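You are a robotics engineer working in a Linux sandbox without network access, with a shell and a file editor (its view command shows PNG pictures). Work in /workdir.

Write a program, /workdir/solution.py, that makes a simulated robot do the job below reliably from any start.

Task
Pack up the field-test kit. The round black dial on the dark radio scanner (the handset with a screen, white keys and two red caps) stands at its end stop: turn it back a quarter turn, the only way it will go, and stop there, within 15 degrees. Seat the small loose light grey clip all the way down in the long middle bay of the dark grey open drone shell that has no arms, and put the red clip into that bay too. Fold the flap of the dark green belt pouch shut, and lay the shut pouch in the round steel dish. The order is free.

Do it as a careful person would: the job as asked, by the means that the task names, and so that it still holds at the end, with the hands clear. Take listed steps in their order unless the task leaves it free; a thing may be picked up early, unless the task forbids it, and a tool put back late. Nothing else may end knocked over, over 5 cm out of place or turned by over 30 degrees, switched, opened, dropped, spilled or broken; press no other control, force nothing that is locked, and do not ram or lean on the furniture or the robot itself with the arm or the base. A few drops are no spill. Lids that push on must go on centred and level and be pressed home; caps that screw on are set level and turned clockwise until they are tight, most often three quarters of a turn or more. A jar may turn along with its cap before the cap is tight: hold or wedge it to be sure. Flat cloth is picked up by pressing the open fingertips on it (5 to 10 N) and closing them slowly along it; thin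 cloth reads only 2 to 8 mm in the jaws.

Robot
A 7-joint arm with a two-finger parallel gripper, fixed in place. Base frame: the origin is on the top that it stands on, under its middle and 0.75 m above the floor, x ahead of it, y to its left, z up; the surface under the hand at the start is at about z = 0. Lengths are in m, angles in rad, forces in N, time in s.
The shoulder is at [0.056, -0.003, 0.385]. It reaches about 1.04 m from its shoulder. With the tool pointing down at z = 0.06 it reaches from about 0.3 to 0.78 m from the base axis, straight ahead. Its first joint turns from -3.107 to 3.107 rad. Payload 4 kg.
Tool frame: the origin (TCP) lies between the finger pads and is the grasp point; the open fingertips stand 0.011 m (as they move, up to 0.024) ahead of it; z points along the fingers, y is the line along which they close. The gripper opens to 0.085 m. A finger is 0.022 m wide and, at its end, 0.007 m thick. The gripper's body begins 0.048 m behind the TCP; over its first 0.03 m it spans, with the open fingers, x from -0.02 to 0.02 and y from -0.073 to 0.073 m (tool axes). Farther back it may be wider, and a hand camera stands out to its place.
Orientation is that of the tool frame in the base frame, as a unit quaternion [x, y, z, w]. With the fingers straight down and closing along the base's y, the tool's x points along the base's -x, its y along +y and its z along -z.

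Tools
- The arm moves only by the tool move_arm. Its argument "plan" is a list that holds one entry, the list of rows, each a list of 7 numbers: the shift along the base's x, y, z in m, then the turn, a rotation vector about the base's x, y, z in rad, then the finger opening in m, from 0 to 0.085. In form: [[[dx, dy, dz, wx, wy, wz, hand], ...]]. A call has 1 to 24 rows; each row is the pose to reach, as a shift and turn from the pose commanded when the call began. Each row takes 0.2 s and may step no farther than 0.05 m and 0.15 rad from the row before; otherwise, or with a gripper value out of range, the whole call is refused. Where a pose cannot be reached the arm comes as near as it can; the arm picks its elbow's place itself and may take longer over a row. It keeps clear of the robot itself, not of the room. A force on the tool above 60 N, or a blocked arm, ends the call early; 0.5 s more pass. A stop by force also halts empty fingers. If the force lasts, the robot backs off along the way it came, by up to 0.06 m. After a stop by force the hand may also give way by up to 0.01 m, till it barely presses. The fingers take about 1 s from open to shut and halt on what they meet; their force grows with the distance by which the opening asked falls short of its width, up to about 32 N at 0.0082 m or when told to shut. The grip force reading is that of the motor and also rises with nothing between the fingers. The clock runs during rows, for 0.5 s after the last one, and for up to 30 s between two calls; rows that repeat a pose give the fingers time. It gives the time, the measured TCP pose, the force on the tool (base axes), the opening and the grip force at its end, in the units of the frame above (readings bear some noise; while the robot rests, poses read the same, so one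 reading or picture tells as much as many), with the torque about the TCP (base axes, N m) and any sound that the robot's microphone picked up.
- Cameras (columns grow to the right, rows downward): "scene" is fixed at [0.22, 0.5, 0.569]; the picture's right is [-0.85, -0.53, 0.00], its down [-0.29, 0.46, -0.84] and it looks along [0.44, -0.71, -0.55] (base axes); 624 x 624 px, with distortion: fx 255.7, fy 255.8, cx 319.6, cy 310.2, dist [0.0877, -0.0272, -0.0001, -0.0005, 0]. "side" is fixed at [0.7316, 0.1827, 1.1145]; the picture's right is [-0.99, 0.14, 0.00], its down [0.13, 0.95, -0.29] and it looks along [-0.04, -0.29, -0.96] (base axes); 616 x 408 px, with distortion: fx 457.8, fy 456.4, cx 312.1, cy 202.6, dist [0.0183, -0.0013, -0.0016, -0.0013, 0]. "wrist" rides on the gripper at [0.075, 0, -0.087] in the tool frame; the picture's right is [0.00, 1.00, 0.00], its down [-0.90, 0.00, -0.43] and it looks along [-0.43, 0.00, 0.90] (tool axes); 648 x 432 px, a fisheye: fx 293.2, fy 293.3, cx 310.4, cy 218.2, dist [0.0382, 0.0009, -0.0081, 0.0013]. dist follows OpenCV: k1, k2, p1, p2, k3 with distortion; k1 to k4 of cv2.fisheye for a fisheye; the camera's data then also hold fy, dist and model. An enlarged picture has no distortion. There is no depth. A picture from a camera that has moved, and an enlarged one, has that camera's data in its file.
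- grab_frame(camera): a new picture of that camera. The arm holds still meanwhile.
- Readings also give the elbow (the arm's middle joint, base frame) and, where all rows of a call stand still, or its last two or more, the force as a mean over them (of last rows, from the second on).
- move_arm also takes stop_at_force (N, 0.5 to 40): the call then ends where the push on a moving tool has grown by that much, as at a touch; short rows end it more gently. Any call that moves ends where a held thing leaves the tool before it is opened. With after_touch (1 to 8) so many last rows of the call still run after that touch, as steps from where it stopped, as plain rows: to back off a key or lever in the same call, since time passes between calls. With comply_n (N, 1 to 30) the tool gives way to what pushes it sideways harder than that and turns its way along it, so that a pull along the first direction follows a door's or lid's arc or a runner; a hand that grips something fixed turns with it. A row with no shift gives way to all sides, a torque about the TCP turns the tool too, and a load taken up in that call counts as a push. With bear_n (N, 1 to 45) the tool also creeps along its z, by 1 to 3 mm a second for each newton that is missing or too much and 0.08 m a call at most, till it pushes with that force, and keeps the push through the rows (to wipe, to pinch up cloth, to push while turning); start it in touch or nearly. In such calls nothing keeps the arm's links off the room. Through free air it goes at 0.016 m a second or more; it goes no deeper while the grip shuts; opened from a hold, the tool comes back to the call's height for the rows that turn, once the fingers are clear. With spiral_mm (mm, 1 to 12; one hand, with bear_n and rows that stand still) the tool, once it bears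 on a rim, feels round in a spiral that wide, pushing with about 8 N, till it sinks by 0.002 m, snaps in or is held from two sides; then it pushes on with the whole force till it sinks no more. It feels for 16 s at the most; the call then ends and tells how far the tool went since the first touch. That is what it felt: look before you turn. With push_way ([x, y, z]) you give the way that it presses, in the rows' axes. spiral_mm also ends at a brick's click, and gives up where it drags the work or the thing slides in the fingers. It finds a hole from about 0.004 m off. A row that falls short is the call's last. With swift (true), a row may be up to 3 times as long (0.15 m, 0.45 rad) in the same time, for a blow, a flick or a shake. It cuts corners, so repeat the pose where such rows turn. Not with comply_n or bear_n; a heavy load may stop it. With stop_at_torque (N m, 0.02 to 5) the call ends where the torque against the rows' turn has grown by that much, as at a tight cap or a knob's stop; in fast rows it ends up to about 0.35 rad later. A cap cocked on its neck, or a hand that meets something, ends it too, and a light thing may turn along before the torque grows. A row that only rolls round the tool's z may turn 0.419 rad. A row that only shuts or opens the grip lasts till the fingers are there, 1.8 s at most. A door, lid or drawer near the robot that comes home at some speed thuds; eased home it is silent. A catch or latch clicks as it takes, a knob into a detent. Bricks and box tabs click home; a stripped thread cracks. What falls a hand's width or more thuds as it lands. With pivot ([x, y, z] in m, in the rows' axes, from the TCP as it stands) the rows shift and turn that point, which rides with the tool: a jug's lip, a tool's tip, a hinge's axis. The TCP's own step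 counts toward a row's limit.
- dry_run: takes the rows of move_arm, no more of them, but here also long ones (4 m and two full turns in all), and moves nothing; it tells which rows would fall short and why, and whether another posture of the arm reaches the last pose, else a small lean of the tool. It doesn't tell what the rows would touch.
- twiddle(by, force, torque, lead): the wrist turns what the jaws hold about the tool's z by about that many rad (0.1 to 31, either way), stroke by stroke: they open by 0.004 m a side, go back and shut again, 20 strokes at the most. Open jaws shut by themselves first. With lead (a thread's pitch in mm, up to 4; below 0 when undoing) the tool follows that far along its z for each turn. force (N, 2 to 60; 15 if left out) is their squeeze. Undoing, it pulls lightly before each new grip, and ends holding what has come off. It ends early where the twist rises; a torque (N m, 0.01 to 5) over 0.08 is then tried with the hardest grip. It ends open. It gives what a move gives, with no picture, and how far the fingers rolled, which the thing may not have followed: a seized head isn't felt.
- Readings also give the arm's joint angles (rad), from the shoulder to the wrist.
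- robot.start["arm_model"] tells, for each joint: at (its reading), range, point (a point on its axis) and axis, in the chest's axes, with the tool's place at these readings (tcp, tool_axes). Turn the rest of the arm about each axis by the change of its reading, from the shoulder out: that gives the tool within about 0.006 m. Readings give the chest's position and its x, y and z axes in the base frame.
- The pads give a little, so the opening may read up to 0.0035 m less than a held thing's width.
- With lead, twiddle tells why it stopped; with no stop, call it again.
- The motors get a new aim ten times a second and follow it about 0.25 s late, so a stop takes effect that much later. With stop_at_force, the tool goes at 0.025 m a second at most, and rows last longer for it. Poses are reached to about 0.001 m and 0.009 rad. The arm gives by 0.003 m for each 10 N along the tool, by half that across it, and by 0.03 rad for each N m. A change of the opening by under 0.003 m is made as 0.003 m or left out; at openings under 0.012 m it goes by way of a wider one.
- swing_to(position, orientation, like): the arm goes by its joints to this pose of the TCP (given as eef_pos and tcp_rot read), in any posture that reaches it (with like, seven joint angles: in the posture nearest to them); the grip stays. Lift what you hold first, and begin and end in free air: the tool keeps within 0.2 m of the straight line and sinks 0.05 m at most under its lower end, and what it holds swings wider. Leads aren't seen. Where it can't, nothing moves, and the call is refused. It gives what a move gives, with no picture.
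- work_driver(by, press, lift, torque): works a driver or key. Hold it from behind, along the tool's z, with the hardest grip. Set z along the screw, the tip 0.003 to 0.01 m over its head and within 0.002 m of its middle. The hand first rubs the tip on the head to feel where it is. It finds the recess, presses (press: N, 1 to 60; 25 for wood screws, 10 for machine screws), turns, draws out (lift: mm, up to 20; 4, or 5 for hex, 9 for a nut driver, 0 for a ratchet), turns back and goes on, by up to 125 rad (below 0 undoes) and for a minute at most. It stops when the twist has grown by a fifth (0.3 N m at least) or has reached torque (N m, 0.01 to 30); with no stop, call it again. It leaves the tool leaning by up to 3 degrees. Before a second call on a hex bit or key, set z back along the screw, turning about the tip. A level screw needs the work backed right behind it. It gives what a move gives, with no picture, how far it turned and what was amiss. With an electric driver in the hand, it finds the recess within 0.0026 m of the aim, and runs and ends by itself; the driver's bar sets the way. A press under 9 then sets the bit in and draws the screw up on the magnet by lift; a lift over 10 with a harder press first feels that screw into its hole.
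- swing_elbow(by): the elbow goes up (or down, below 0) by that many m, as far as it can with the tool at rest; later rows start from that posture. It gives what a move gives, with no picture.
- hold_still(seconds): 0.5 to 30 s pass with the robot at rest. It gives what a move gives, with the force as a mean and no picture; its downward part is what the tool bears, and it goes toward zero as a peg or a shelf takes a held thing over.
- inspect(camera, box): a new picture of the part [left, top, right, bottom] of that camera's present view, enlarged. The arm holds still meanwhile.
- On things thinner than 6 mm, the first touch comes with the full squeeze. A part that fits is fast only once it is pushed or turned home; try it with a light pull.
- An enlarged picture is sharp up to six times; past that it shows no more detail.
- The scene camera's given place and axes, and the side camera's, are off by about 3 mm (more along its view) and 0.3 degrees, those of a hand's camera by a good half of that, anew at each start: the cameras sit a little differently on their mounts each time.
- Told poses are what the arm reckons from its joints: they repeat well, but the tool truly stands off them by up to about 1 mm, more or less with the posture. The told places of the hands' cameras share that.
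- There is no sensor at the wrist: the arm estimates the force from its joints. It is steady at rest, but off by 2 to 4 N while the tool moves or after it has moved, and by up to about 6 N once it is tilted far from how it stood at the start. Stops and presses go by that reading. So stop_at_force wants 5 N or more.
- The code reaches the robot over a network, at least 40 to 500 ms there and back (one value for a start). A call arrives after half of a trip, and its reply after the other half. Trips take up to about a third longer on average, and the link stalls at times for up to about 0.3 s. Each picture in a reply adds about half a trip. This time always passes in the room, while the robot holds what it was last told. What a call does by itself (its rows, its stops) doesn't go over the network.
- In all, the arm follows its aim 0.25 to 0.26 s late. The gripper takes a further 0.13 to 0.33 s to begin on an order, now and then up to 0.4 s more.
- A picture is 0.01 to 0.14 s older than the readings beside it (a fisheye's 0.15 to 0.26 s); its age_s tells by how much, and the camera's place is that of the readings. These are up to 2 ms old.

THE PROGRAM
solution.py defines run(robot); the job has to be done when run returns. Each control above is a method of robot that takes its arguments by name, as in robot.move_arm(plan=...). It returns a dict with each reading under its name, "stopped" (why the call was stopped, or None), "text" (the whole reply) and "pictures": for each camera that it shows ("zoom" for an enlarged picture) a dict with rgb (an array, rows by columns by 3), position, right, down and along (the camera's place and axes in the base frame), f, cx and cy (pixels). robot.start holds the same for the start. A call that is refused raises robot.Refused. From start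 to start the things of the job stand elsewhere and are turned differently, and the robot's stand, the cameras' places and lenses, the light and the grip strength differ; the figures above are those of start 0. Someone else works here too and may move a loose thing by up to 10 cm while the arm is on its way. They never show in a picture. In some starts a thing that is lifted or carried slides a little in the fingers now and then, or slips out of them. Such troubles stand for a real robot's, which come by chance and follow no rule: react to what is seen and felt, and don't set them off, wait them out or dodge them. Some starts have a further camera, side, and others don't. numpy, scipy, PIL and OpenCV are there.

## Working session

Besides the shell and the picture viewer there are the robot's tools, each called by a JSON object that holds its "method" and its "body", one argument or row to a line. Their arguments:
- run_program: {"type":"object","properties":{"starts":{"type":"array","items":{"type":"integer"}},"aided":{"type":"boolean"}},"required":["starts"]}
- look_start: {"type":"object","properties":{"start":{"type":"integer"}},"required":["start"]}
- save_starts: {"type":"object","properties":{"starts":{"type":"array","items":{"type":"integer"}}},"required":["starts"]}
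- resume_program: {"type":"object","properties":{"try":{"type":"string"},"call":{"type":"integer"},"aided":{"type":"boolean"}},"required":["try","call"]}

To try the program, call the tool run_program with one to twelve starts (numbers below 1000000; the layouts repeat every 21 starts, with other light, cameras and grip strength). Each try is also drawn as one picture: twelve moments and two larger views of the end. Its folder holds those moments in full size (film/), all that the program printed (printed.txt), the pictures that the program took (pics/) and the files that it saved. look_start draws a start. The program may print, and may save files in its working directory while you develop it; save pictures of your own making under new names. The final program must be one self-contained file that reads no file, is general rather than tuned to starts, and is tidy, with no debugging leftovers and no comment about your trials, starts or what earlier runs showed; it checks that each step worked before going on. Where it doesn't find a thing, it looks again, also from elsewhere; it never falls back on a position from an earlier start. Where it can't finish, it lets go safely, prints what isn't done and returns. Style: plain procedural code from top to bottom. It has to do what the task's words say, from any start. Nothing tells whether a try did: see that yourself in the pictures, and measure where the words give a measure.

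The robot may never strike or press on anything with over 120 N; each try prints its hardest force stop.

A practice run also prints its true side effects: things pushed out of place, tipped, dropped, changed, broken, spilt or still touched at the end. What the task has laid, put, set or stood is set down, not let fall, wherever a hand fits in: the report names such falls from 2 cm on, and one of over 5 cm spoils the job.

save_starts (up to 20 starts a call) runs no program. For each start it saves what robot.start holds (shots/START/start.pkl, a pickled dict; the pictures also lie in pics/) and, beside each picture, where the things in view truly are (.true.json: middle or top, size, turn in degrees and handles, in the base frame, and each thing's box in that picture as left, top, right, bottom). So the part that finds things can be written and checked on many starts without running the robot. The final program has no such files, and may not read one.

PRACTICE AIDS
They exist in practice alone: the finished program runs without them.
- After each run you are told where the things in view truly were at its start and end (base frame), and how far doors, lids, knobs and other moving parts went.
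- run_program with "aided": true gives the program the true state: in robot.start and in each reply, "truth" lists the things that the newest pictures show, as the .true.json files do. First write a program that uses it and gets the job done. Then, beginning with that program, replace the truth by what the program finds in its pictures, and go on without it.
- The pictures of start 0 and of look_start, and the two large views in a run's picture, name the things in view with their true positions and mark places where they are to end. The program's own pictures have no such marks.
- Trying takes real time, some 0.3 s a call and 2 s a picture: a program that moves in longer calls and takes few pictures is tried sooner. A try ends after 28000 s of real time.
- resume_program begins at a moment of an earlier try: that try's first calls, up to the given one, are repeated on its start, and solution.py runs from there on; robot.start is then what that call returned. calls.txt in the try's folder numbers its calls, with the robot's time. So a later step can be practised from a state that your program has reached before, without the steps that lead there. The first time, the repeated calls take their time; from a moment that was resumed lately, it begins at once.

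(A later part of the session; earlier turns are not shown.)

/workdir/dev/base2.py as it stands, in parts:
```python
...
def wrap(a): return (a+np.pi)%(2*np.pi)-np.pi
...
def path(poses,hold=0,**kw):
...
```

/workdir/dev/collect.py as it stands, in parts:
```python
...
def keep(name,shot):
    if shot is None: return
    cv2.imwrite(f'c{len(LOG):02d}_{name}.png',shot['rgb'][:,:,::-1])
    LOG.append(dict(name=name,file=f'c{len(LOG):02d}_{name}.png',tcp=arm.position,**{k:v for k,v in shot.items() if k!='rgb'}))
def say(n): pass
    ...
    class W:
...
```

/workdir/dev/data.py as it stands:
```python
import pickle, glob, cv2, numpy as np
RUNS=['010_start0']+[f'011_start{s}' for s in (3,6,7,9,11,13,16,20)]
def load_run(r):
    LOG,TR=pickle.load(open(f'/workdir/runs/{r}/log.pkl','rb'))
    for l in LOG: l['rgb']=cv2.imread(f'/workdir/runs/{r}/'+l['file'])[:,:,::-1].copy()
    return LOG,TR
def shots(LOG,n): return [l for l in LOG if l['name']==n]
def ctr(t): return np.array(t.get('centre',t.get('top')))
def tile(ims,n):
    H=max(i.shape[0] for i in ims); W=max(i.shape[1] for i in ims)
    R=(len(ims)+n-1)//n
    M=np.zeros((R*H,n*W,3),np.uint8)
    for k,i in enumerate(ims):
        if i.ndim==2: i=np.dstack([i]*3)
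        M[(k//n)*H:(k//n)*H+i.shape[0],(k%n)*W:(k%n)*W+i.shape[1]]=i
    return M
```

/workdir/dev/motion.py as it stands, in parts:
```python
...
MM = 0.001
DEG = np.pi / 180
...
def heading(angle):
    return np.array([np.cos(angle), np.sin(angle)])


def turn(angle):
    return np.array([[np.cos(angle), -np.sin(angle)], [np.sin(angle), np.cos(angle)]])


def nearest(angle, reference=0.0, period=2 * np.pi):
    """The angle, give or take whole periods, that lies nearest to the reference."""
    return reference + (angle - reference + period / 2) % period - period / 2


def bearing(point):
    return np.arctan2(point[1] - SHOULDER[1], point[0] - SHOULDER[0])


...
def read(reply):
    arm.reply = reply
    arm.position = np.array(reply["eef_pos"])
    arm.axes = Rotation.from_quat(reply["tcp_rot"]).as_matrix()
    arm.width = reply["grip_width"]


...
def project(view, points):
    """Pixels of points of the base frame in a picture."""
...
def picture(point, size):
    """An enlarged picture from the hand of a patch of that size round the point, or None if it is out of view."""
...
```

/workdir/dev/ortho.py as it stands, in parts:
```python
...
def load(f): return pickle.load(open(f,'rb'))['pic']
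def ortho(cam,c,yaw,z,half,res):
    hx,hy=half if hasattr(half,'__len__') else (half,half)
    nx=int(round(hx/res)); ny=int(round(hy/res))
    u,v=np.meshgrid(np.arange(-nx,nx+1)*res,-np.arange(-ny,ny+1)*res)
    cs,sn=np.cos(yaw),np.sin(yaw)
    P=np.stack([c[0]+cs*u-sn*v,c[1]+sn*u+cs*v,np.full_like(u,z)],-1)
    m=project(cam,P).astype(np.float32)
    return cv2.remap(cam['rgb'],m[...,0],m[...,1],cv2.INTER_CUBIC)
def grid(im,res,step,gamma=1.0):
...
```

View /workdir/dev/m1.png

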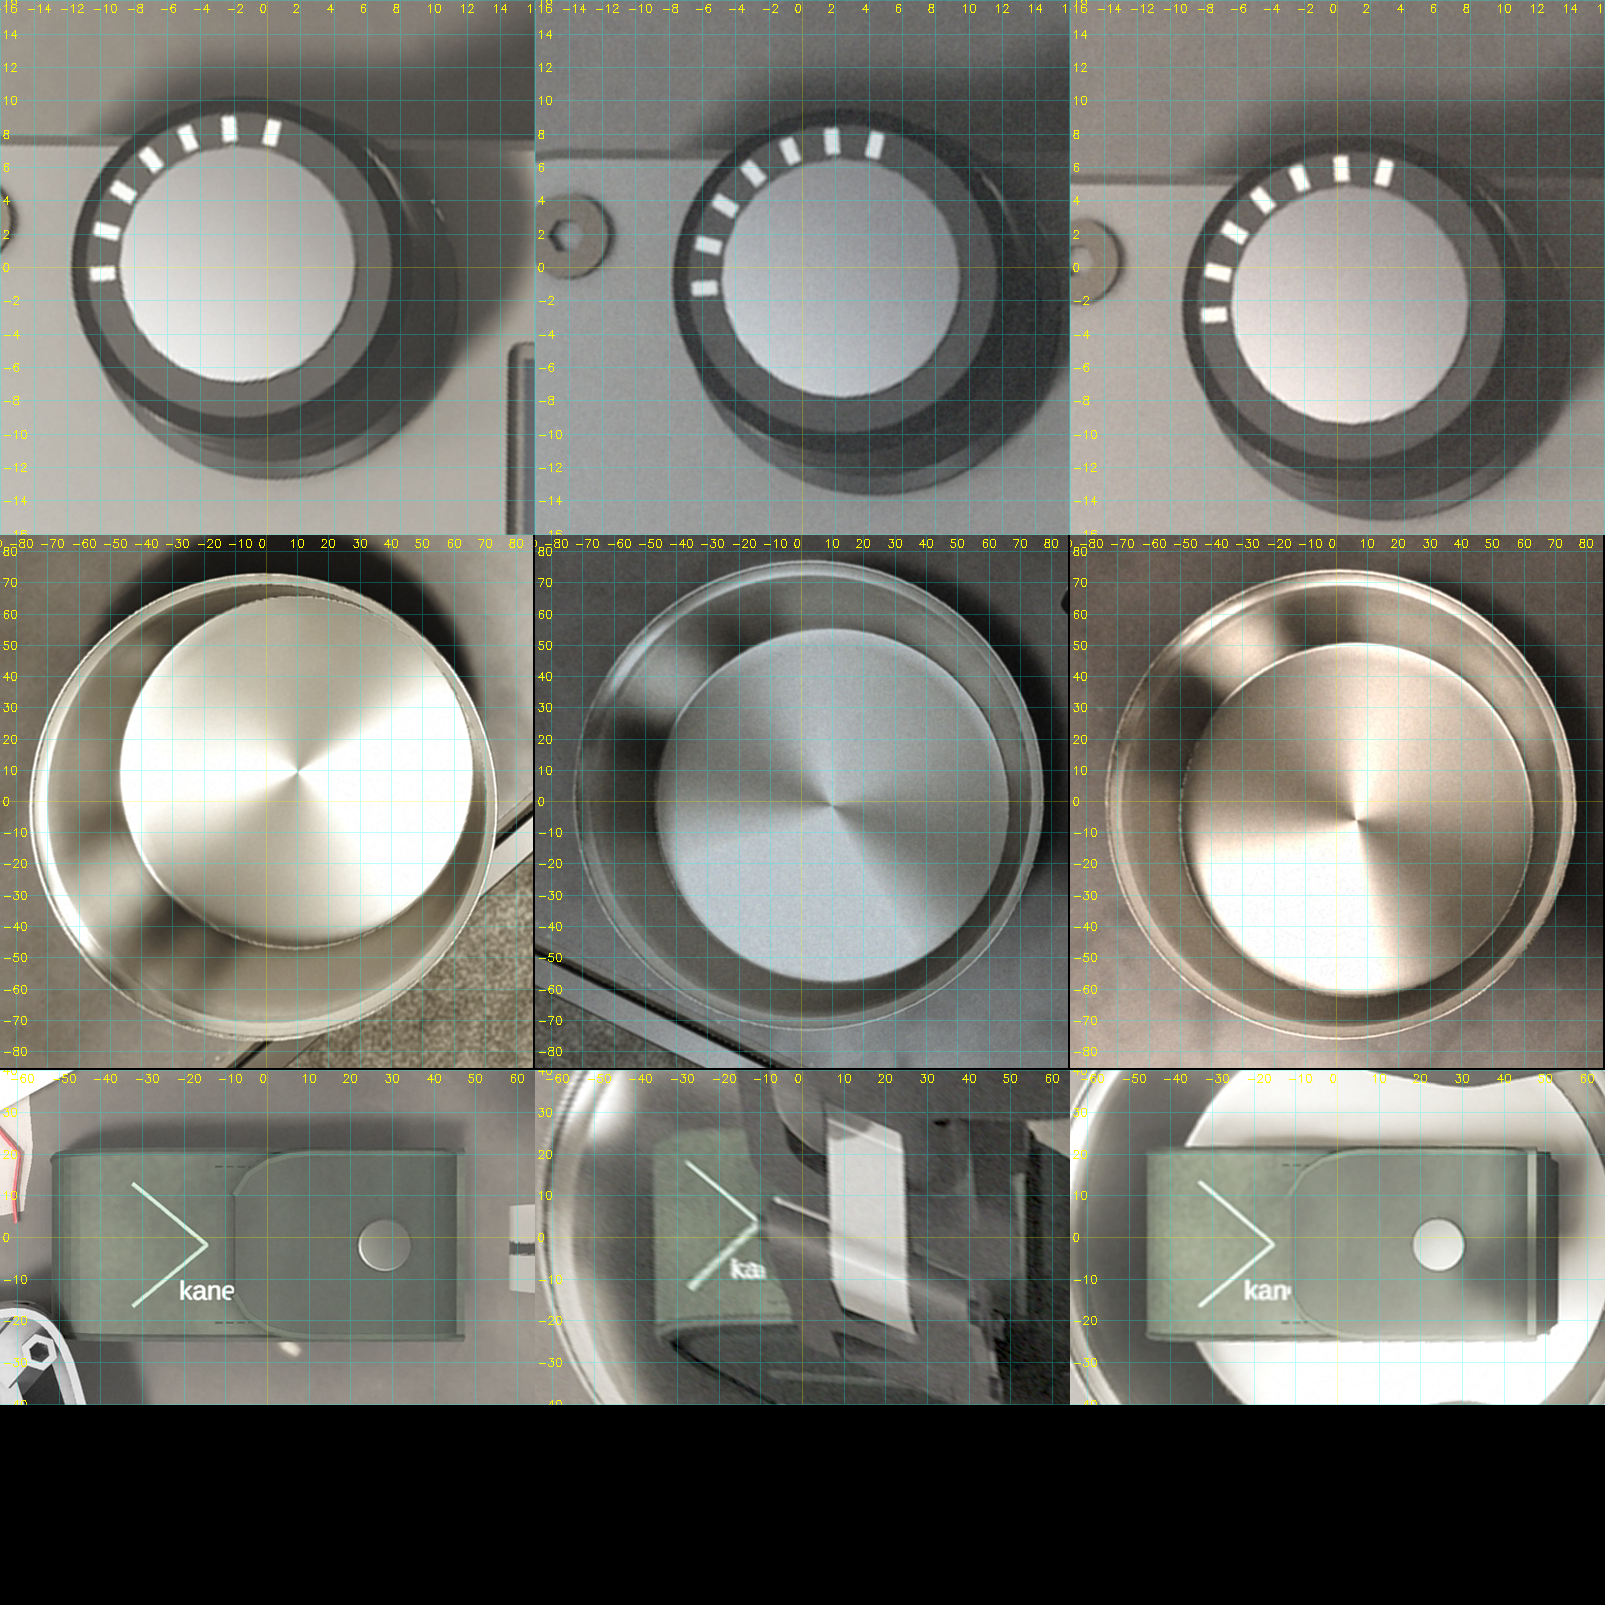

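```bash
cd /workdir && cat > dev/shapes.py <<'E'

# ---------------------------------------------------------------- what the things look like
# A shape is a list of edge points: x, y, z (m), the heading of the edge's normal, and 1 where the
# normal is known to point to the lighter side, else 0. Outlines are given in mm.

def edge(corners, z, lighter=1, spacing=2.0):
    """Points along a line; lighter is 1 where its left side is the lighter one, -1 where its right, 0 for either."""
    points = []
    for a, b in zip(np.array(corners[:-1], float), np.array(corners[1:], float)):
        count = max(1, round(np.linalg.norm(b - a) / spacing))
        normal = np.arctan2(*(b - a)[::-1]) + (-1 if lighter < 0 else 1) * np.pi / 2
        points += [[*(a + (b - a) * (k + 0.5) / count) * MM, z * MM, normal, abs(lighter)] for k in range(count)]
    return points


def loop(corners, z, lighter=1, spacing=2.0):
    return edge([*corners, corners[0]], z, lighter, spacing)


def circle(centre, radius, z, lighter=1, count=12):
    return [[*(centre + radius * heading(a)) * MM, z * MM, a + (lighter >= 0) * np.pi, abs(lighter)]
            for a in np.arange(count) * 2 * np.pi / count]


def stripe(corners, width, z, lighter=1, spacing=4.0):
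    """Both edges of a light (1) or dark (-1) line."""
    return [[*((x, y) - side * width / 2 * MM * heading(normal + (side < 0) * np.pi) * side * lighter), height,
             normal + (side < 0) * np.pi, 1]
            for x, y, height, normal, _ in edge(corners, z, 1, spacing) for side in (1, -1)]


def shape(name, points, cell, size, colour=(0.3, 0.5, 0.2), turns=True):
    """cell: the grid of the search; size: the patch that a picture of it takes in; colour: the mix of R, G, B to look at."""
    return SimpleNamespace(name=name, points=np.array(points), cell=cell * MM, size=size * MM,
                           colour=np.float32(colour), turns=turns)


SHELL = shape("drone shell",
              stripe([(-39, 17.5), (47.6, 17.8), (44.5, -18.9), (-42, -18.9)], 1.8, 30.5)
              + stripe([(-40.3, 20), (-38, 24.5), (-33.4, 31.9), (-27.3, 38.5), (-22.4, 41.8), (-18, 42.9), (-13, 41.1),
                        (-7.5, 37), (-0.9, 32.6), (7.9, 28.8), (18.9, 26.4), (29.9, 25.3), (38, 25.3)], 2.0, 30.5)
              + stripe([(48, 26.2), (56.3, 27.1), (64, 26.4), (69.5, 22.9), (71.9, 16.5), (72.2, 6.6), (71.3, -6.6),
                        (70, -19.8), (67.8, -26.4), (62.9, -30.4), (55.2, -31.7), (43.1, -29.9), (32.1, -28.2),
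                        (21.1, -27.9), (10.1, -29.3), (0.2, -32.6), (-8.6, -37.4), (-16.3, -42.9), (-22.4, -45.8),
                        (-27.7, -45.1), (-33.9, -39.6), (-39.4, -31.9), (-43.1, -23.1)], 2.0, 30.5, spacing=6),
              cell=2, size=150)

GREY_OUTLINE = [(-10.1, 7.4), (-10.1, -0.5), (-0.8, -0.5)]
E
cat > dev/match.py <<'E'


def tone(view, colour, blur):
    """The logarithm of a mix of a picture's colours, smoothed by so many pixels."""
    mix = np.maximum(view["rgb"].astype(np.float32) @ colour, 0)
    return cv2.GaussianBlur(np.log(mix + 25), (0, 0), max(blur, 0.7))


def pixel_size(view, point):
    return np.linalg.norm(point - view["position"]) / view["f"]


def sample(image, view, points):
    """A picture's values where points of the base frame show; not a number outside the picture."""
    pixels = project(view, points).astype(np.float32)
    return cv2.remap(image, pixels[..., 0], pixels[..., 1], cv2.INTER_LINEAR, borderValue=np.nan)


def placed(thing, pose):
    """A shape's points and normals at a pose (x, y, z, yaw)."""
    points = np.c_[thing.points[:, :2] @ turn(pose[3]).T, thing.points[:, 2]] + pose[:3]
    return points, np.c_[heading(thing.points[:, 3] + pose[3]).T, np.zeros(len(points))]


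def edge_offsets(thing, pose, view, image, reach):
    """For each point of a shape: how far along its normal the best edge lies, and how clear that edge is (0 to 1)."""
    points, normals = placed(thing, pose)
    step = max(pixel_size(view, points.mean(0)) / 2, reach / 12)
    steps = np.arange(-np.ceil(reach / step) - 2, np.ceil(reach / step) + 3) * step
    profile = sample(image, view, points[:, None] + steps[:, None] * normals[:, None])
    slope = np.nan_to_num(profile[:, 2:] - profile[:, :-2])
    slope = np.where(thing.points[:, 4:] > 0, slope, np.abs(slope))
    before, middle, after = slope[:, :-2], slope[:, 1:-1], slope[:, 2:]
    peaks = np.where((middle > before) & (middle >= after) & (middle > 0), middle, 0)
    best = np.arange(len(points)), np.argmax(peaks * np.exp(-(steps[2:-2] / reach) ** 2), axis=1)
    between = (after[best] - before[best]) / np.maximum(4 * middle[best] - 2 * (before[best] + after[best]), 1e-6)
    contrast = peaks[best] / (2 * step) * pixel_size(view, points.mean(0))
    return steps[2:-2][best[1]] + np.clip(between, -0.5, 0.5) * step, contrast ** 2 / (contrast ** 2 + 0.015 ** 2)


def fit(thing, pose, views, free_height=False, free_mount=False):
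    """Draws a shape onto the edges in the pictures. Gives its pose, the share of it that is seen there, and the mount's error."""
    pose, mount = np.array(pose, float), np.zeros(3)
    middle = placed(thing, pose)[0].mean(0)
    grain = max(max(pixel_size(view, middle) for view in views), 0.35 * MM)
    images = [tone(view, thing.colour, 0.3 * MM / pixel_size(view, middle)) for view in views]
    free = np.array([True, True, free_height, thing.turns] + [free_mount] * 3)
    for reach in np.geomspace(max(1.5 * thing.cell, 4 * MM * free_mount), 2 * grain, 6):
        points, normals = placed(thing, pose)
        terms, offsets, weights = [], [], []
        for view, image in zip(views, images):
            view = {**view, "position": view["position"] + view["tool"] @ mount}
            rays = points - view["position"]
            shift = np.c_[normals[:, :2], -np.sum(normals * rays, 1) / rays[:, 2]]
            terms.append(np.c_[shift, np.cross(points - pose[:3], normals)[:, 2], -shift @ view["tool"]])
            offset, weight = edge_offsets(thing, pose, view, image, reach)
            offsets.append(offset)
            weights.append(weight)
        terms, offsets, weights = np.vstack(terms)[:, free], np.hstack(offsets), np.hstack(weights)
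        change, misses = np.zeros(7), offsets
        for _ in range(5):
            weighted = terms.T * weights / (1 + (misses / (0.4 * reach)) ** 2)
            change[free] = np.linalg.solve(weighted @ terms + 1e-6 * np.eye(free.sum()), weighted @ offsets)
            misses = offsets - terms @ change[free]
        pose, mount = pose + change[:4], mount + change[4:]
    return pose, np.mean(weights * np.exp(-(misses / (1.2 * grain)) ** 4)), mount


def candidates(thing, views, centre, radius, count, floor=0.0):
    """The poses within a square at which the edges in the pictures best agree with a shape."""
    extent = np.hypot(*thing.points[:, :2].T).max()
    margin, inner = int(extent / thing.cell) + 2, 2 * int(radius / thing.cell) + 1
    fine = 2 if thing.cell > 0.6 * MM else 1
    side = inner + 2 * margin
    ticks = (np.arange(side * fine) - (side * fine - 1) / 2) * thing.cell / fine
    ground = np.stack(np.meshgrid(centre[0] + ticks, centre[1] + ticks), -1)
    directions = np.arange(16) * np.pi / 8
    answers = {}
    for level in np.unique(thing.points[:, 2]):
        plane = np.dstack([ground, np.full(ground.shape[:2], level + floor)])
        slope, room = np.zeros(ground.shape[:2], np.complex64), np.zeros(ground.shape[:2])
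        for view in views:
            scale = view["f"] * abs(view["along"][2]) / abs(view["position"][2] - level)
            image = sample(tone(view, thing.colour, 0.5 * thing.cell / fine * scale), view, plane)
            inside = cv2.distanceTransform(np.isfinite(image).astype(np.uint8), cv2.DIST_L1, 3) - 2
            gradient = (cv2.Sobel(image, -1, 1, 0) + 1j * cv2.Sobel(image, -1, 0, 1)) / 8
            slope, room = np.where(inside > room, gradient, slope), np.maximum(inside, room)
        strength = np.abs(slope) ** 2 / (np.abs(slope) ** 2 + 0.03 ** 2)
        for k, direction in enumerate(directions):
            answer = np.float32(strength * np.maximum(np.cos(np.angle(slope) - direction), 0) ** 4)
            answers[level, k, 1] = answer.reshape(side, fine, side, fine).max((1, 3))
        for k in range(16):
            answers[level, k, 0] = np.maximum(answers[level, k, 1], answers[level, (k + 8) % 16, 1])
    best, best_yaw = np.full((inner, inner), -1, np.float32), np.zeros((inner, inner))
    for yaw in np.arange(0, 2 * np.pi, 1.3 * thing.cell / extent) if thing.turns else [0.0]:
        total = np.zeros_like(best)
        cells = np.rint(thing.points[:, :2] @ turn(yaw).T / thing.cell).astype(int) + margin
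        for (column, row), (_, _, level, normal, signed) in zip(cells, thing.points):
            total += answers[level, round((normal + yaw) / (np.pi / 8)) % 16, signed][row:row + inner, column:column + inner]
        best_yaw[total > best] = yaw
        best = np.maximum(best, total)
    poses = []
    for _ in range(count):
        row, column = np.unravel_index(np.argmax(best), best.shape)
        poses.append([*(centre[:2] + (np.array([column, row]) - inner // 2) * thing.cell), floor, best_yaw[row, column]])
        poses[-1].append(best[row, column] / len(thing.points))
        cv2.circle(best, (int(column), int(row)), max(2, int(0.3 * extent / thing.cell)), -1, -1)
    return poses
E
python3 - <<'E'
import numpy as np
P=np.array([(-1.6,12.4),(-12.7,-0.7),(-7.4,-6.5),(-4.3,-3.5),(5.8,-14.1),(14.2,-4.4),(4.7,5.6)])
a=np.radians(-46.6); R=np.array([[np.cos(a),np.sin(a)],[-np.sin(a),np.cos(a)]])
Q=(P-[0.75,-0.85])@R.T; print(Q.round(1)); 
print(((P)@R.T-[1.4,-1.15]).round(1))
E
```

```text
[[-11.2   7.4]
 [ -9.4  -9.7]
 [ -1.5  -9.8]
 [ -1.5  -5.5]
 [ 13.1  -5.4]
 [ 11.8   7.3]
 [ -2.    7.3]]
[[-11.5   8.5]
 [ -9.6  -8.6]
 [ -1.8  -8.7]
 [ -1.8  -4.4]
 [ 12.8  -4.3]
 [ 11.6   8.4]
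 [ -2.2   8.4]]
```

```bash
cd /workdir && python3 - <<'E'
s=open('dev/shapes.py').read()
i=s.index('def stripe'); j=s.index('def shape')
s=s[:i]+'''def stripe(corners, width, z, lighter=1, spacing=4.0):
    """Both edges of a light (1) or dark (-1) line."""
    return [[*((x, y) + width / 2 * MM * heading(outward)), height, outward + (lighter > 0) * np.pi, 1]
            for x, y, height, normal, _ in edge(corners, z, 1, spacing) for outward in (normal, normal + np.pi)]


'''+s[j:]
s=s[:s.index('GREY_OUTLINE')]+'''GREY_OUTLINE = [(-11.5, 8.5), (-9.6, -8.6), (-1.8, -8.7), (-1.8, -4.4), (12.8, -4.3), (11.6, 8.4)]
GREY = shape("grey clip", loop(GREY_OUTLINE, 19), cell=1.2, size=70, colour=(-0.3, 0.3, 1.0))

RED_OUTLINE = [(-9.9, -7.8), (2.1, -12.7), (2.1, -2.2), (16.5, -1.7), (16.6, 6.8), (2, 7.1), (1.8, 14.2), (-3.9, 14),
               (-4, 10.5), (-10.4, 10.8)]
RED = shape("red clip", loop(RED_OUTLINE, 21), cell=1.4, size=70, colour=(1.4, -0.3, -0.1))

POUCH = shape("pouch",
              stripe([(-30, -14.7), (-12.3, 0), (-30, 14.7)], 1.0, 31, spacing=2.5)
              + circle((29, 0), 6, 31, 0, 10)
              + edge([(-40, 21.7), (48, 21.7)], 31, 0, 5) + edge([(-40, -21.7), (48, -21.7)], 31, 0, 5),
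              cell=1.6, size=180)

KEYS = [(-33, -17), (-42.5, -17), (-23.5, -17), (-33, -26), (-33, -8)]
SCANNER = shape("scanner",
                sum((circle(key, 3.1, 33, 1, 8) for key in KEYS), [])
                + loop([(-14, -32), (52, -32), (52, 21), (-14, 21)], 26, 0, 6)
                + circle((-31, 25), 7, 42, 1, 12),
                cell=1.8, size=160)

DIAL = shape("dial",
             circle((0, 0), 7.05, 42, 1, 36)
             + sum((stripe([7.4 * heading(a), 8.6 * heading(a)], 1.0, 42, spacing=0.4) for a in np.arange(-54, 55, 18) * DEG), []),
             cell=0.3, size=45)

DISH = shape("dish", circle((0, 0), 74.8, 42, 0, 60) + circle((0, 0), 63, 14, 0, 30), cell=2, size=230, turns=False)
'''
open('dev/shapes.py','w').write(s)
E
cat > dev/lib.py <<'E'
import sys; sys.path.insert(0,'/workdir/dev')
for _f in ('motion','shapes','match'): exec(compile(open(f'/workdir/dev/{_f}.py').read(),_f,'exec'))
from data import *
import time
np.set_printoptions(precision=2,suppress=True,linewidth=200)
def overlay(thing,pose,view,half,res,z=None,gamma=0.7):
    from ortho import ortho,grid
    pts,nr=placed(thing,np.array(pose[:4])); z=np.median(pts[:,2]) if z is None else z
    im=grid(ortho(view,pose[:2],pose[3],z,half,res),res,0.01,gamma); H,W=im.shape[:2]
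    c=view['position']; q=c+(pts-c)*((z-c[2])/(pts[:,2]-c[2]))[:,None]
    l=(q[:,:2]-pose[:2])@turn(pose[3])/res
    for x,y in l: cv2.circle(im,(int(round((W//2+x)*16)),int(round((H//2-y)*16))),24,(255,0,255),-1,cv2.LINE_AA,4)
    return im
def cal(view,m): return {**view,'position':view['position']+view['tool']@m}
E
cat > dev/t1.py <<'E'
from lib import *
M={}
for r in RUNS:
    LOG,TR=load_run(r); t=TR['spare shell bay']; V=shots(LOG,'shell')
    t0=time.time(); c=candidates(SHELL,V[:1],ctr(t)+[0.01,0.01,0],0.04,1)[0]; t1=time.time()
    p,s,_=fit(SHELL,c[:4],V[:1])
    p2,s2,m=fit(SHELL,p,V,free_mount=True); t2=time.time()
    p3,s3,m3=fit(SHELL,p,V,free_mount=True,free_height=True)
    print(r,round(c[4],2),(p[:2]-ctr(t)[:2])*1e3,round(s,2),'|',(p2[:2]-ctr(t)[:2])*1e3,round(np.degrees(nearest(p2[3]-t['yaw']*DEG)),2),round(s2,2),m*1e3,'|',p3[2].round(4),round(s3,2),m3*1e3,round(t1-t0,1),round(t2-t1,1))
    M[r]=m
    if r==RUNS[0]: cv2.imwrite('/workdir/dev/m1.png',tile([overlay(SHELL,p2,cal(v,m),(0.078,0.052),0.00018) for v in V[:2]],2))
pickle.dump(M,open('/workdir/dev/mounts.pkl','wb'))
E
cd dev && python3 t1.py
```

```text
010_start0 0.9 [2.59 2.38] 0.78 | [1.37 1.39] 0.09 0.77 [-1.28  0.94  0.7 ] | -0.0612 0.78 [-1.22  1.13 61.91] 0.4 0.0
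011_start3 0.81 [-0.7   0.33] 0.45 | [0.13 2.26] 0.26 0.7 [-1.68 -0.8   4.04] | -0.1464 0.72 [ -1.25  -0.85 150.28] 0.3 0.1
011_start6 0.87 [-0.27  2.05] 0.58 | [0.83 1.93] 0.24 0.75 [0.05 0.04 2.61] | 0.3426 0.78 [  -0.72    0.21 -340.17] 0.4 0.0
011_start7 0.82 [-0.91  0.78] 0.43 | [0.82 1.38] 0.13 0.77 [-0.33  0.04  4.08] | 0.1156 0.78 [  -0.32    0.39 -111.54] 0.4 0.1
011_start9 0.8 [-0.75 -1.37] 0.39 | [0.61 0.15] 0.12 0.75 [-1.01 -0.87  4.48] | -0.0161 0.75 [-1.01 -0.81 20.61] 0.4 0.0
011_start11 0.84 [0.85 1.84] 0.5 | [1.44 1.11] -0.03 0.74 [-0.53  1.04  2.51] | 0.0209 0.74 [ -0.52   1.1  -18.46] 0.4 0.0
011_start13 0.86 [ 1.51 -0.35] 0.7 | [ 1.46 -0.  ] 0.28 0.74 [-0.95  0.25  1.23] | 0.0428 0.74 [ -1.09   0.3  -41.57] 0.4 0.0
011_start16 0.86 [-0.85  2.03] 0.66 | [1.01 0.94] 0.14 0.78 [1.32 0.91 1.47] | 0.0302 0.79 [  1.29   0.89 -28.77] 0.4 0.1
011_start20 0.77 [0.65 1.37] 0.44 | [2.18 0.31] 0.1 0.72 [-0.11  0.05  3.65] | 0.0488 0.71 [ -0.3    0.21 -45.2 ] 0.4 0.0
```

View /workdir/dev/m1.png

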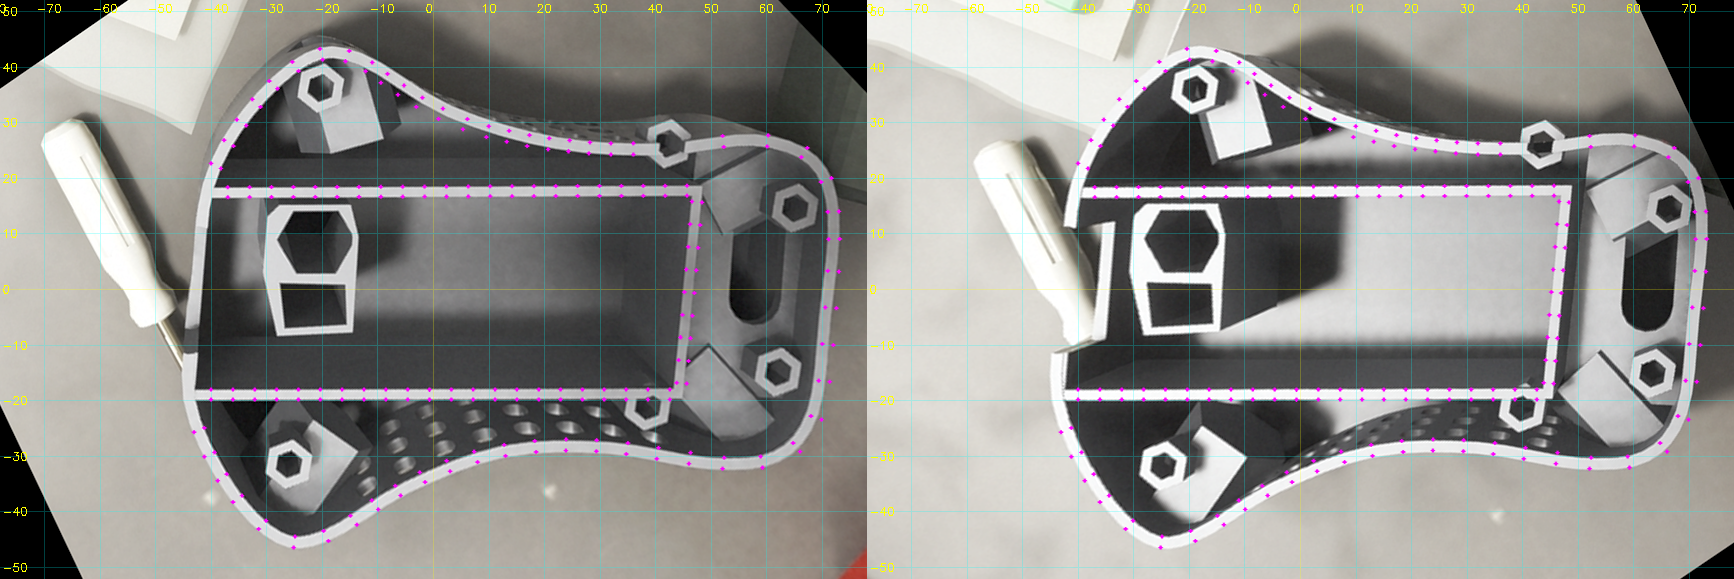

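```bash
cd /workdir/dev && cat > t2.py <<'E'
from lib import *
import re
src=open('shapes.py').read()
bay=[(-39, 17.5), (47.6, 17.8), (44.5, -18.9), (-42, -18.9)]
up=[(-40.3, 20), (-38, 24.5), (-33.4, 31.9), (-27.3, 38.5), (-22.4, 41.8), (-18, 42.9), (-13, 41.1),(-7.5, 37), (-0.9, 32.6), (7.9, 28.8), (18.9, 26.4), (29.9, 25.3), (38, 25.3)]
lo=[(48, 26.2), (56.3, 27.1), (64, 26.4), (69.5, 22.9), (71.9, 16.5), (72.2, 6.6), (71.3, -6.6),(70, -19.8), (67.8, -26.4), (62.9, -30.4), (55.2, -31.7), (43.1, -29.9), (32.1, -28.2),(21.1, -27.9), (10.1, -29.3), (0.2, -32.6), (-8.6, -37.4), (-16.3, -42.9), (-22.4, -45.8),(-27.7, -45.1), (-33.9, -39.6), (-39.4, -31.9), (-43.1, -23.1)]
L=[np.array(x,float) for x in (bay,up,lo)]; W=[1.8,2.0,2.0]; Z=32.5
D=[load_run(r) for r in RUNS]
for it in range(4):
    parts=[stripe(list(l),w,Z,spacing=1.5) for l,w in zip(L,W)]
    T=shape('s',sum(parts,[]),2,150)
    O=[];Wt=[];ms=[];ps=[]
    for LOG,TR in D:
        t=TR['spare shell bay']; V=shots(LOG,'shell')
        p,s,m=fit(T,[*ctr(t)[:2]+0.001,0,t['yaw']*DEG],V,free_mount=True); ms.append(m); ps.append([*(p[:2]-ctr(t)[:2])@turn(p[3])*1e3,np.degrees(p[3])-t['yaw'],s])
        for v in V:
            v=cal(v,m); o,w=edge_offsets(T,p,v,tone(v,T.colour,1),0.0012); O.append(o);Wt.append(w)
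    O=np.array(O);Wt=np.array(Wt); o=np.median(O,0)*1e3; k=0
    print('mount',np.mean(ms,0)*1e3,np.std(ms,0)*1e3,'pose',np.mean(ps,0),np.std(ps,0))
    for i,part in enumerate(parts):
        q=np.array(part); oo=o[k:k+len(q)]; k+=len(q)
        c=(q[0::2,:2]+q[1::2,:2])/2*1e3; shift=(oo[1::2]-oo[0::2])/2; W[i]-=np.median(oo[0::2]+oo[1::2]); n=heading(q[1::2,3]).T
        A=np.zeros((len(c),L[i].size))
        for j,(cc,nn) in enumerate(zip(c,n)):
            a,b=L[i][:-1],L[i][1:]; tt=np.clip(((cc-a)*(b-a)).sum(1)/((b-a)**2).sum(1),0,1); sg=np.argmin(np.linalg.norm(a+(b-a)*tt[:,None]-cc,axis=1))
            A[j,2*sg:2*sg+2]=nn*(1-tt[sg]); A[j,2*sg+2:2*sg+4]=nn*tt[sg]
        L[i]=L[i]+np.linalg.solve(A.T@A+0.3*np.eye(A.shape[1]),A.T@shift).reshape(-1,2)
print(W)
for l in L: print([tuple(map(float,p)) for p in l.round(1)])
print(np.array(ms)*1e3)
E
python3 t2.py
```

```text
mount [-0.42  0.18  0.53] [0.84 0.67 1.32] pose [-1.65 -0.16  0.13  0.71] [0.46 0.53 0.1  0.02]
mount [-0.41  0.17  0.53] [0.82 0.68 1.29] pose [-1.68 -0.14  0.11  0.9 ] [0.5  0.54 0.1  0.05]
mount [-0.41  0.17  0.53] [0.82 0.68 1.29] pose [-1.69 -0.14  0.1   0.92] [0.5  0.54 0.09 0.05]
mount [-0.42  0.17  0.54] [0.82 0.68 1.29] pose [-1.7  -0.15  0.1   0.92] [0.5  0.54 0.09 0.05]
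[np.float64(1.9140632030900406), np.float64(2.2160224716066423), np.float64(2.1906052207130498)]
[(-39.0, 17.5), (47.8, 17.8), (44.4, -18.8), (-42.0, -19.0)]
[(-40.0, 19.9), (-38.1, 24.7), (-33.4, 31.9), (-27.3, 38.5), (-22.4, 41.9), (-18.0, 43.0), (-12.7, 41.7), (-6.7, 38.2), (-0.4, 33.9), (8.1, 30.2), (19.1, 27.1), (29.8, 25.5), (38.0, 25.3)]
[(48.0, 26.1), (56.5, 27.2), (64.0, 26.1), (69.4, 22.8), (72.2, 16.5), (72.2, 6.9), (70.7, -6.5), (69.5, -19.6), (67.0, -26.0), (62.6, -30.1), (55.0, -31.7), (43.2, -30.3), (32.3, -28.4), (20.9, -28.2), (10.5, -29.5), (0.4, -33.2), (-8.4, -37.6), (-16.4, -43.0), (-22.7, -45.6), (-27.6, -44.9), (-33.8, -39.6), (-39.1, -31.7), (-43.1, -23.1)]
[[-1.18  0.95 -1.5 ]
 [-1.57 -0.91  1.28]
 [ 0.13  0.06  0.48]
 [-0.21  0.06  1.92]
 [-0.95 -0.85  2.4 ]
 [-0.44  1.06  0.35]
 [-0.82  0.23 -1.02]
 [ 1.39  0.92 -0.64]
 [-0.09  0.05  1.57]]
```

```bash
cd /workdir/dev && python3 - <<'E'
import numpy as np, textwrap
L=[[(-39.0, 17.5), (47.8, 17.8), (44.4, -18.8), (-42.0, -19.0)],
[(-40.0, 19.9), (-38.1, 24.7), (-33.4, 31.9), (-27.3, 38.5), (-22.4, 41.9), (-18.0, 43.0), (-12.7, 41.7), (-6.7, 38.2), (-0.4, 33.9), (8.1, 30.2), (19.1, 27.1), (29.8, 25.5), (38.0, 25.3)],
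[(48.0, 26.1), (56.5, 27.2), (64.0, 26.1), (69.4, 22.8), (72.2, 16.5), (72.2, 6.9), (70.7, -6.5), (69.5, -19.6), (67.0, -26.0), (62.6, -30.1), (55.0, -31.7), (43.2, -30.3), (32.3, -28.4), (20.9, -28.2), (10.5, -29.5), (0.4, -33.2), (-8.4, -37.6), (-16.4, -43.0), (-22.7, -45.6), (-27.6, -44.9), (-33.8, -39.6), (-39.1, -31.7), (-43.1, -23.1)]]
def f(l): return '\n'.join(textwrap.wrap(str([tuple(map(float,p)) for p in (np.array(l)*1.005+[0,0.6]).round(1)]).replace(', ',',').replace('),','), '),96)).replace(',',', ').replace(',  ',', ').replace(', \n',',\n').replace('\n','\n    ')
s=open('shapes.py').read()
i=s.index('SHELL = '); j=s.index('GREY_OUTLINE')
s=s[:i]+f'''BAY_WALLS = {f(L[0])}
SHELL_LEFT = {f(L[1])}
SHELL_RIGHT = {f(L[2])}
RIM = 32
SHELL = shape("drone shell",
              stripe(BAY_WALLS, 1.9, RIM) + stripe(SHELL_LEFT, 2.2, RIM, spacing=6) + stripe(SHELL_RIGHT, 2.2, RIM, spacing=6),
              cell=2, size=150)

'''+s[j:]
open('shapes.py','w').write(s); print(s[i:i+900])
E
cat > t3.py <<'E'
from lib import *
M={}; ims={}
for r in RUNS:
    LOG,TR=load_run(r); t=TR['spare shell bay']; V=shots(LOG,'shell')
    p,s,m=fit(SHELL,[*ctr(t)[:2]+0.001,0,t['yaw']*DEG],V,free_mount=True); M[r]=m
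    out=[r[4:]]
    for thing,n,tn,rad in ((GREY,'greynear','grey printed clip',.015),(RED,'rednear','red printed clip',.015),(POUCH,'pouch','nylon belt pouch',.03),(SCANNER,'scanner','radio scanner',.03),(DIAL,'dial','scanner tuning dial',.008),(DISH,'dish','steel parts dish',.03)):
        t=TR[tn]; v=cal(shots(LOG,n)[0],m)
        c=candidates(thing,[v],ctr(t),rad,1)[0]; p,s,_=fit(thing,c[:4],[v])
        ty=t.get('yaw',TR['radio scanner']['yaw'])
        d=(p[:2]-ctr(t)[:2])*1e3
        if thing in (GREY,RED,POUCH,SCANNER): d=d@turn(p[3])
        else: d=d@turn(bearing(p))
        out.append(f"{n[:4]} {c[4]:.2f} {s:.2f} {d[0]:5.1f} {d[1]:5.1f} {np.degrees(nearest(p[3]-ty*DEG)):6.1f}|")
        if r in RUNS[:1]: ims[n]=overlay(thing,p,v,(thing.size*0.38,thing.size*0.28),thing.size/750)
    print(*out)
print(np.mean(list(M.values()),0)*1e3)
pickle.dump(M,open('mounts.pkl','wb')); cv2.imwrite('m1.png',tile(list(ims.values()),3))
E
python3 t3.py
```

```text
BAY_WALLS = [(-39.2, 18.2), (48.0, 18.5), (44.6, -18.3), (-42.2, -18.5)]
SHELL_LEFT = [(-40.2, 20.6), (-38.3, 25.4), (-33.6, 32.7), (-27.4, 39.3), (-22.5, 42.7), (-18.1, 43.8),
    (-12.8, 42.5), (-6.7, 39.0), (-0.4, 34.7), (8.1, 31.0), (19.2, 27.8), (29.9, 26.2), (38.2, 26.0)]
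SHELL_RIGHT = [(48.2, 26.8), (56.8, 27.9), (64.3, 26.8), (69.7, 23.5), (72.6, 17.2), (72.6, 7.5), (71.1, -5.9),
    (69.8, -19.1), (67.3, -25.5), (62.9, -29.7), (55.3, -31.3), (43.4, -29.9), (32.5, -27.9),
    (21.0, -27.7), (10.6, -29.0), (0.4, -32.8), (-8.4, -37.2), (-16.5, -42.6), (-22.8, -45.2),
    (-27.7, -44.5), (-34.0, -39.2), (-39.3, -31.3), (-43.3, -22.6)]
RIM = 32
SHELL = shape("drone shell",
              stripe(BAY_WALLS, 1.9, RIM) + stripe(SHELL_LEFT, 2.2, RIM, spacing=6) + stripe(SHELL_RIGHT, 2.2, RIM, spacing=6),
              cell=2, size=150)

GREY_OUTLINE = [(-11.5, 8.5), (-9.6, -8.6), (-1.8, -8
start0 grey 0.93 0.93   0.3  -1.9  -46.8| redn 0.78 0.58  -0.2  -1.0   28.9| pouc 0.90 0.94  -1.8  -0.3   -0.2| scan 0.88 0.68  -1.3  -0.6   -0.8| dial 0.92 0.97  -0.7   0.6  129.5| dish 0.87 0.71   0.2  -0.6 -139.0|
start3 grey 0.91 0.87   1.3  -0.1  -46.6| redn 0.87 0.68  -1.8   0.0   28.9| pouc 0.88 0.95  -0.8   1.0    0.7| scan 0.89 0.70  -1.0  -1.9   -0.5| dial 0.91 0.97  -2.7   1.0  129.9| dish 0.86 0.90  -2.1   0.5 -143.0|
start6 grey 0.90 0.92   0.3  -0.5  -46.8| redn 0.86 0.72   0.1   0.1   29.5| pouc 0.86 0.95  -1.3  -1.2   -0.1| scan 0.89 0.68  -0.6  -0.1   -0.5| dial 0.90 0.97  -0.6   0.2  129.8| dish 0.82 0.82   0.0  -0.2 -101.0|
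start7 grey 0.95 0.91   1.6  -2.2  -46.7| redn 0.84 0.79  -1.9  -0.2   29.4| pouc 0.85 0.71  -0.2   1.3    1.4| scan 0.89 0.67  -0.4  -1.0   -0.7| dial 0.91 0.97  -1.5   0.3  129.7| dish 0.85 0.79  -1.0  -0.5  142.0|
start9 grey 0.97 0.83  -1.3  -0.1  -47.2| redn 0.80 0.71  -3.1  -1.1   29.6| pouc 0.84 0.86  -0.5  -0.9   -0.4| scan 0.90 0.65   0.7  -0.0   -0.6| dial 0.89 0.97  -1.3  -1.0  129.8| dish 0.80 0.86  -1.2  -1.8  154.0|
start11 grey 0.91 0.87  -0.2  -0.5  -47.1| redn 0.77 0.65  -0.8  -1.2   29.1| pouc 0.86 0.89  -1.0   0.1   -0.2| scan 0.91 0.62  -0.3   0.3   -0.8| dial 0.92 0.96  -0.8  -0.3  129.5| dish 0.82 0.85   0.3  -2.2   24.0|
start13 grey 0.97 0.88  -1.6  -0.8  -47.0| redn 0.83 0.78  -0.4   0.4   29.0| pouc 0.87 0.76  -1.6  -0.9   -0.2| scan 0.89 0.65   0.4   0.2   -0.6| dial 0.92 0.97  -0.5  -0.5  129.8| dish 0.85 0.79  -1.1  -0.7  165.0|
start16 grey 0.93 0.87   0.8  -0.9  -46.8| redn 0.94 0.82  -0.4  -1.4   29.0| pouc 0.88 0.77  -1.0   0.2   -0.2| scan 0.90 0.69  -0.4  -1.1   -0.7| dial 0.91 0.97  -1.6   0.3  129.7| dish 0.84 0.88  -0.9  -0.6  167.0|
start20 grey 0.90 0.92  -0.1  -1.0  -47.2| redn 0.81 0.68  -1.3  -0.6   28.5| pouc 0.83 0.84  -2.7   1.3   -0.2| scan 0.91 0.67  -1.6  -0.9   -0.6| dial 0.90 0.97  -0.5   1.3  129.7| dish 0.89 0.67  -0.1   0.4   41.0|
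[-0.08  0.18  0.1 ]
```

View /workdir/dev/m1.png

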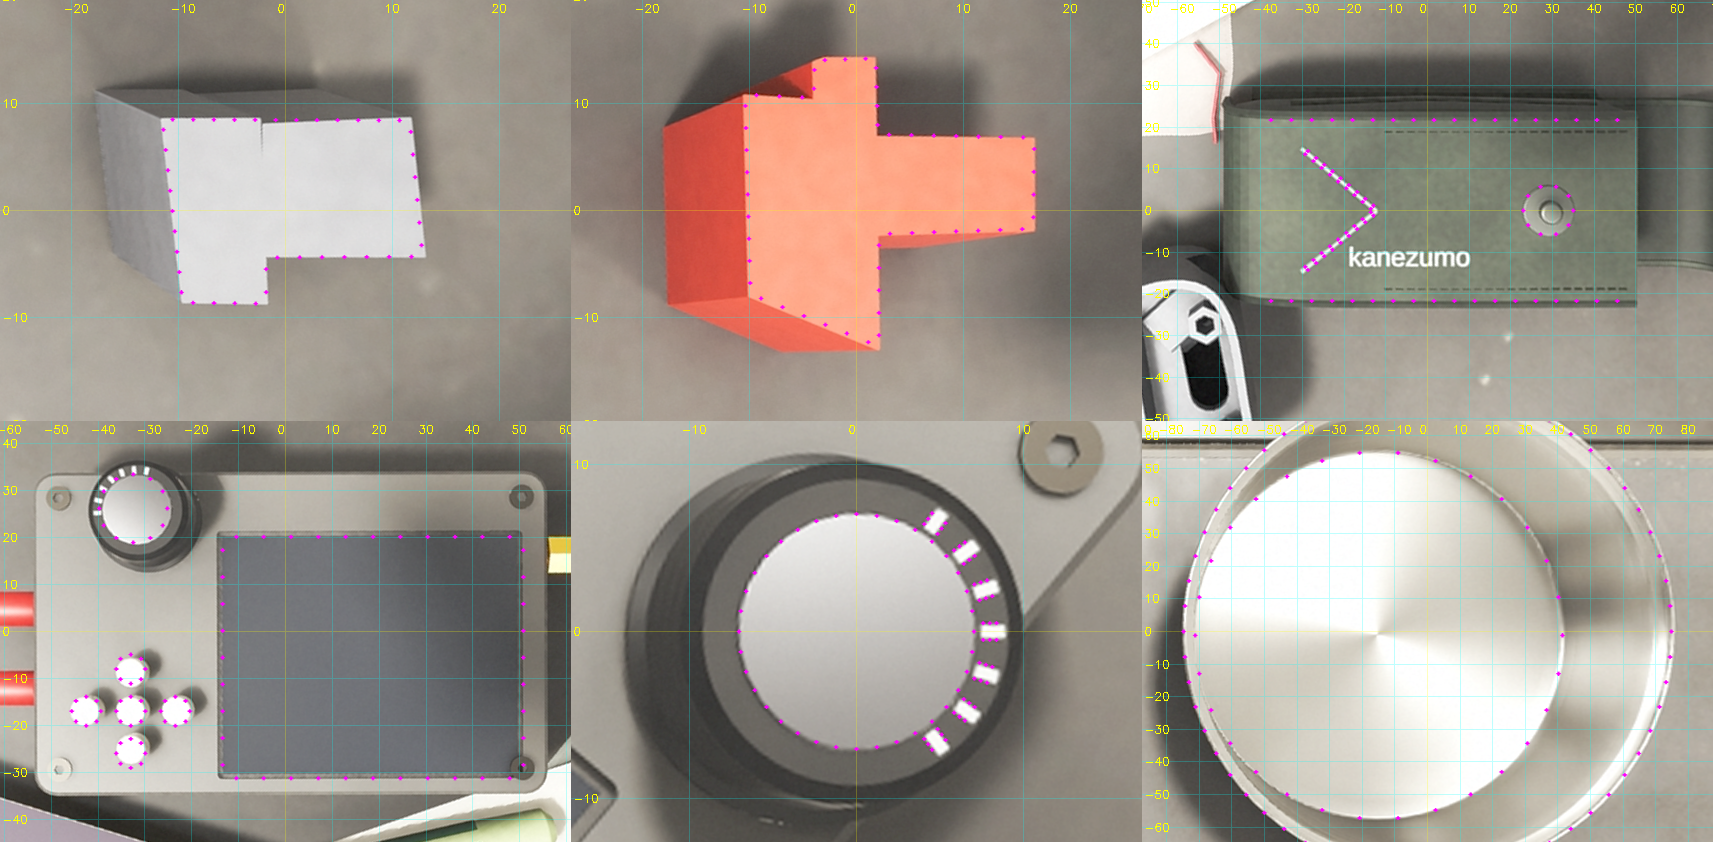

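```bash
cd /workdir/dev && cat > t4.py <<'E'
from lib import *
M=pickle.load(open('mounts.pkl','rb')); D={r:load_run(r) for r in RUNS}
for col in [(1.4,-.3,-.1),(1,0,0),(0.8,0.2,0),(1,0.3,-0.3),(1,0.6,-0.6),(1,1,-1)]:
    RED.colour=np.float32(col); S=[]
    for r,(LOG,TR) in D.items():
        t=TR['red printed clip']
        for n in ('rednear','red'):
            v=cal(shots(LOG,n)[0],M[r]); S.append(fit(RED,[*ctr(t)[:2],0,(t['yaw']+29)*DEG],[v])[1])
    print(col,np.min(S).round(2),np.mean(S).round(2))
for thing,n,tn in ((SCANNER,'scanner','radio scanner'),(POUCH,'pouch','nylon belt pouch'),(DISH,'dish','steel parts dish')):
    O=[]
    for r,(LOG,TR) in D.items():
        t=TR[tn]; v=cal(shots(LOG,n)[0],M[r]); p=fit(thing,[*ctr(t)[:2],0,t['yaw']*DEG*thing.turns],[v])[0]
        O.append(edge_offsets(thing,p,v,tone(v,thing.colour,1),0.0015)[0]*1e3)
    print(n,np.median(O,0).round(1).tolist())
E
python3 t4.py
```

```text
(1.4, -0.3, -0.1) 0.37 0.73
(1, 0, 0) 0.38 0.79
(0.8, 0.2, 0) 0.37 0.82
(1, 0.3, -0.3) 0.38 0.79
(1, 0.6, -0.6) 0.39 0.8
(1, 1, -1) 0.4 0.8
scanner [-0.8, 0.1, -0.0, -0.1, -0.1, -0.0, 0.0, -0.1, 0.3, 0.4, 0.2, -0.2, -0.3, -0.2, 0.0, 0.3, -0.8, -0.7, -0.0, 0.1, 0.2, 0.2, 0.1, -0.1, 0.1, -0.4, -0.9, -0.5, 0.1, 0.7, 0.9, 0.7, 0.2, 0.4, 0.9, 0.6, 0.1, -0.5, -0.8, -0.4, -0.3, -0.2, -0.2, -0.2, -0.1, -0.1, -0.1, -0.1, -0.0, -0.0, 0.0, 0.1, -0.1, -0.0, 0.0, 0.1, 0.1, 0.1, 0.1, 0.1, -1.4, -1.4, -1.4, -1.4, -0.4, -0.3, -0.2, -0.2, -0.2, -0.1, -0.1, -1.4, -1.3, -1.3, -1.3, -1.2, -1.2, -1.2, -1.2, -1.2, -0.8, -0.6, -0.3, 0.6, 0.6, -1.2, 0.7, 0.4, 0.1, -0.3, -0.7, -0.8]
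pouch [-0.1, -0.1, -0.1, -0.1, -0.1, -0.1, -0.0, -0.1, -0.0, -0.1, -0.1, -0.0, -0.1, 0.0, -0.1, -0.1, -0.1, -0.1, -0.1, -0.0, -0.1, -0.0, -0.1, -0.0, -0.1, -0.1, -0.1, -0.0, -0.1, -0.0, -0.0, -0.0, -0.1, -0.1, -0.1, -0.1, 0.1, -0.1, 0.2, 0.1, 0.2, 0.1, 0.2, 0.1, 0.2, 0.2, 0.3, 0.2, 0.1, 0.1, 0.1, -0.0, 0.1, -0.0, 0.1, 0.1, -0.0, 0.0, 0.1, 0.0, 0.0, 0.0, 0.0, 0.1, -0.4, -0.2, -0.0, -0.0, -0.0, -0.1, -0.1, -0.3, -0.3, -0.3, -0.3, -0.1, -0.2, -0.1, -0.1, -0.0, 0.1, 0.1]
dish [-0.6, 0.1, -0.2, -0.2, 0.3, 0.1, -0.6, -0.5, -0.5, -0.5, -0.2, -0.3, -0.3, -0.2, -0.2, -0.1, 0.0, 0.2, 0.0, 0.2, 0.2, 0.2, 0.1, -0.0, 0.1, 0.2, 0.1, 0.1, 0.0, 0.1, 0.2, 0.1, 0.1, -0.0, 0.2, 0.1, 0.1, 0.0, 0.0, 0.0, 0.0, -0.0, -0.1, 0.0, -0.0, -0.1, -0.0, -0.0, -0.1, -0.1, -0.2, -0.0, -0.2, -0.1, -0.2, -0.2, -0.1, -0.0, -0.2, -0.4, 0.0, 0.2, 0.3, 0.3, 0.5, 0.3, 0.8, -0.1, -0.1, -0.2, -0.4, -0.4, -0.4, -0.4, -0.4, -0.5, -0.4, -0.3, -0.1, -0.1, 0.0, 0.1, 0.1, 0.1, 0.0, 0.0, -0.1, -0.1, 0.3, 0.4]
```

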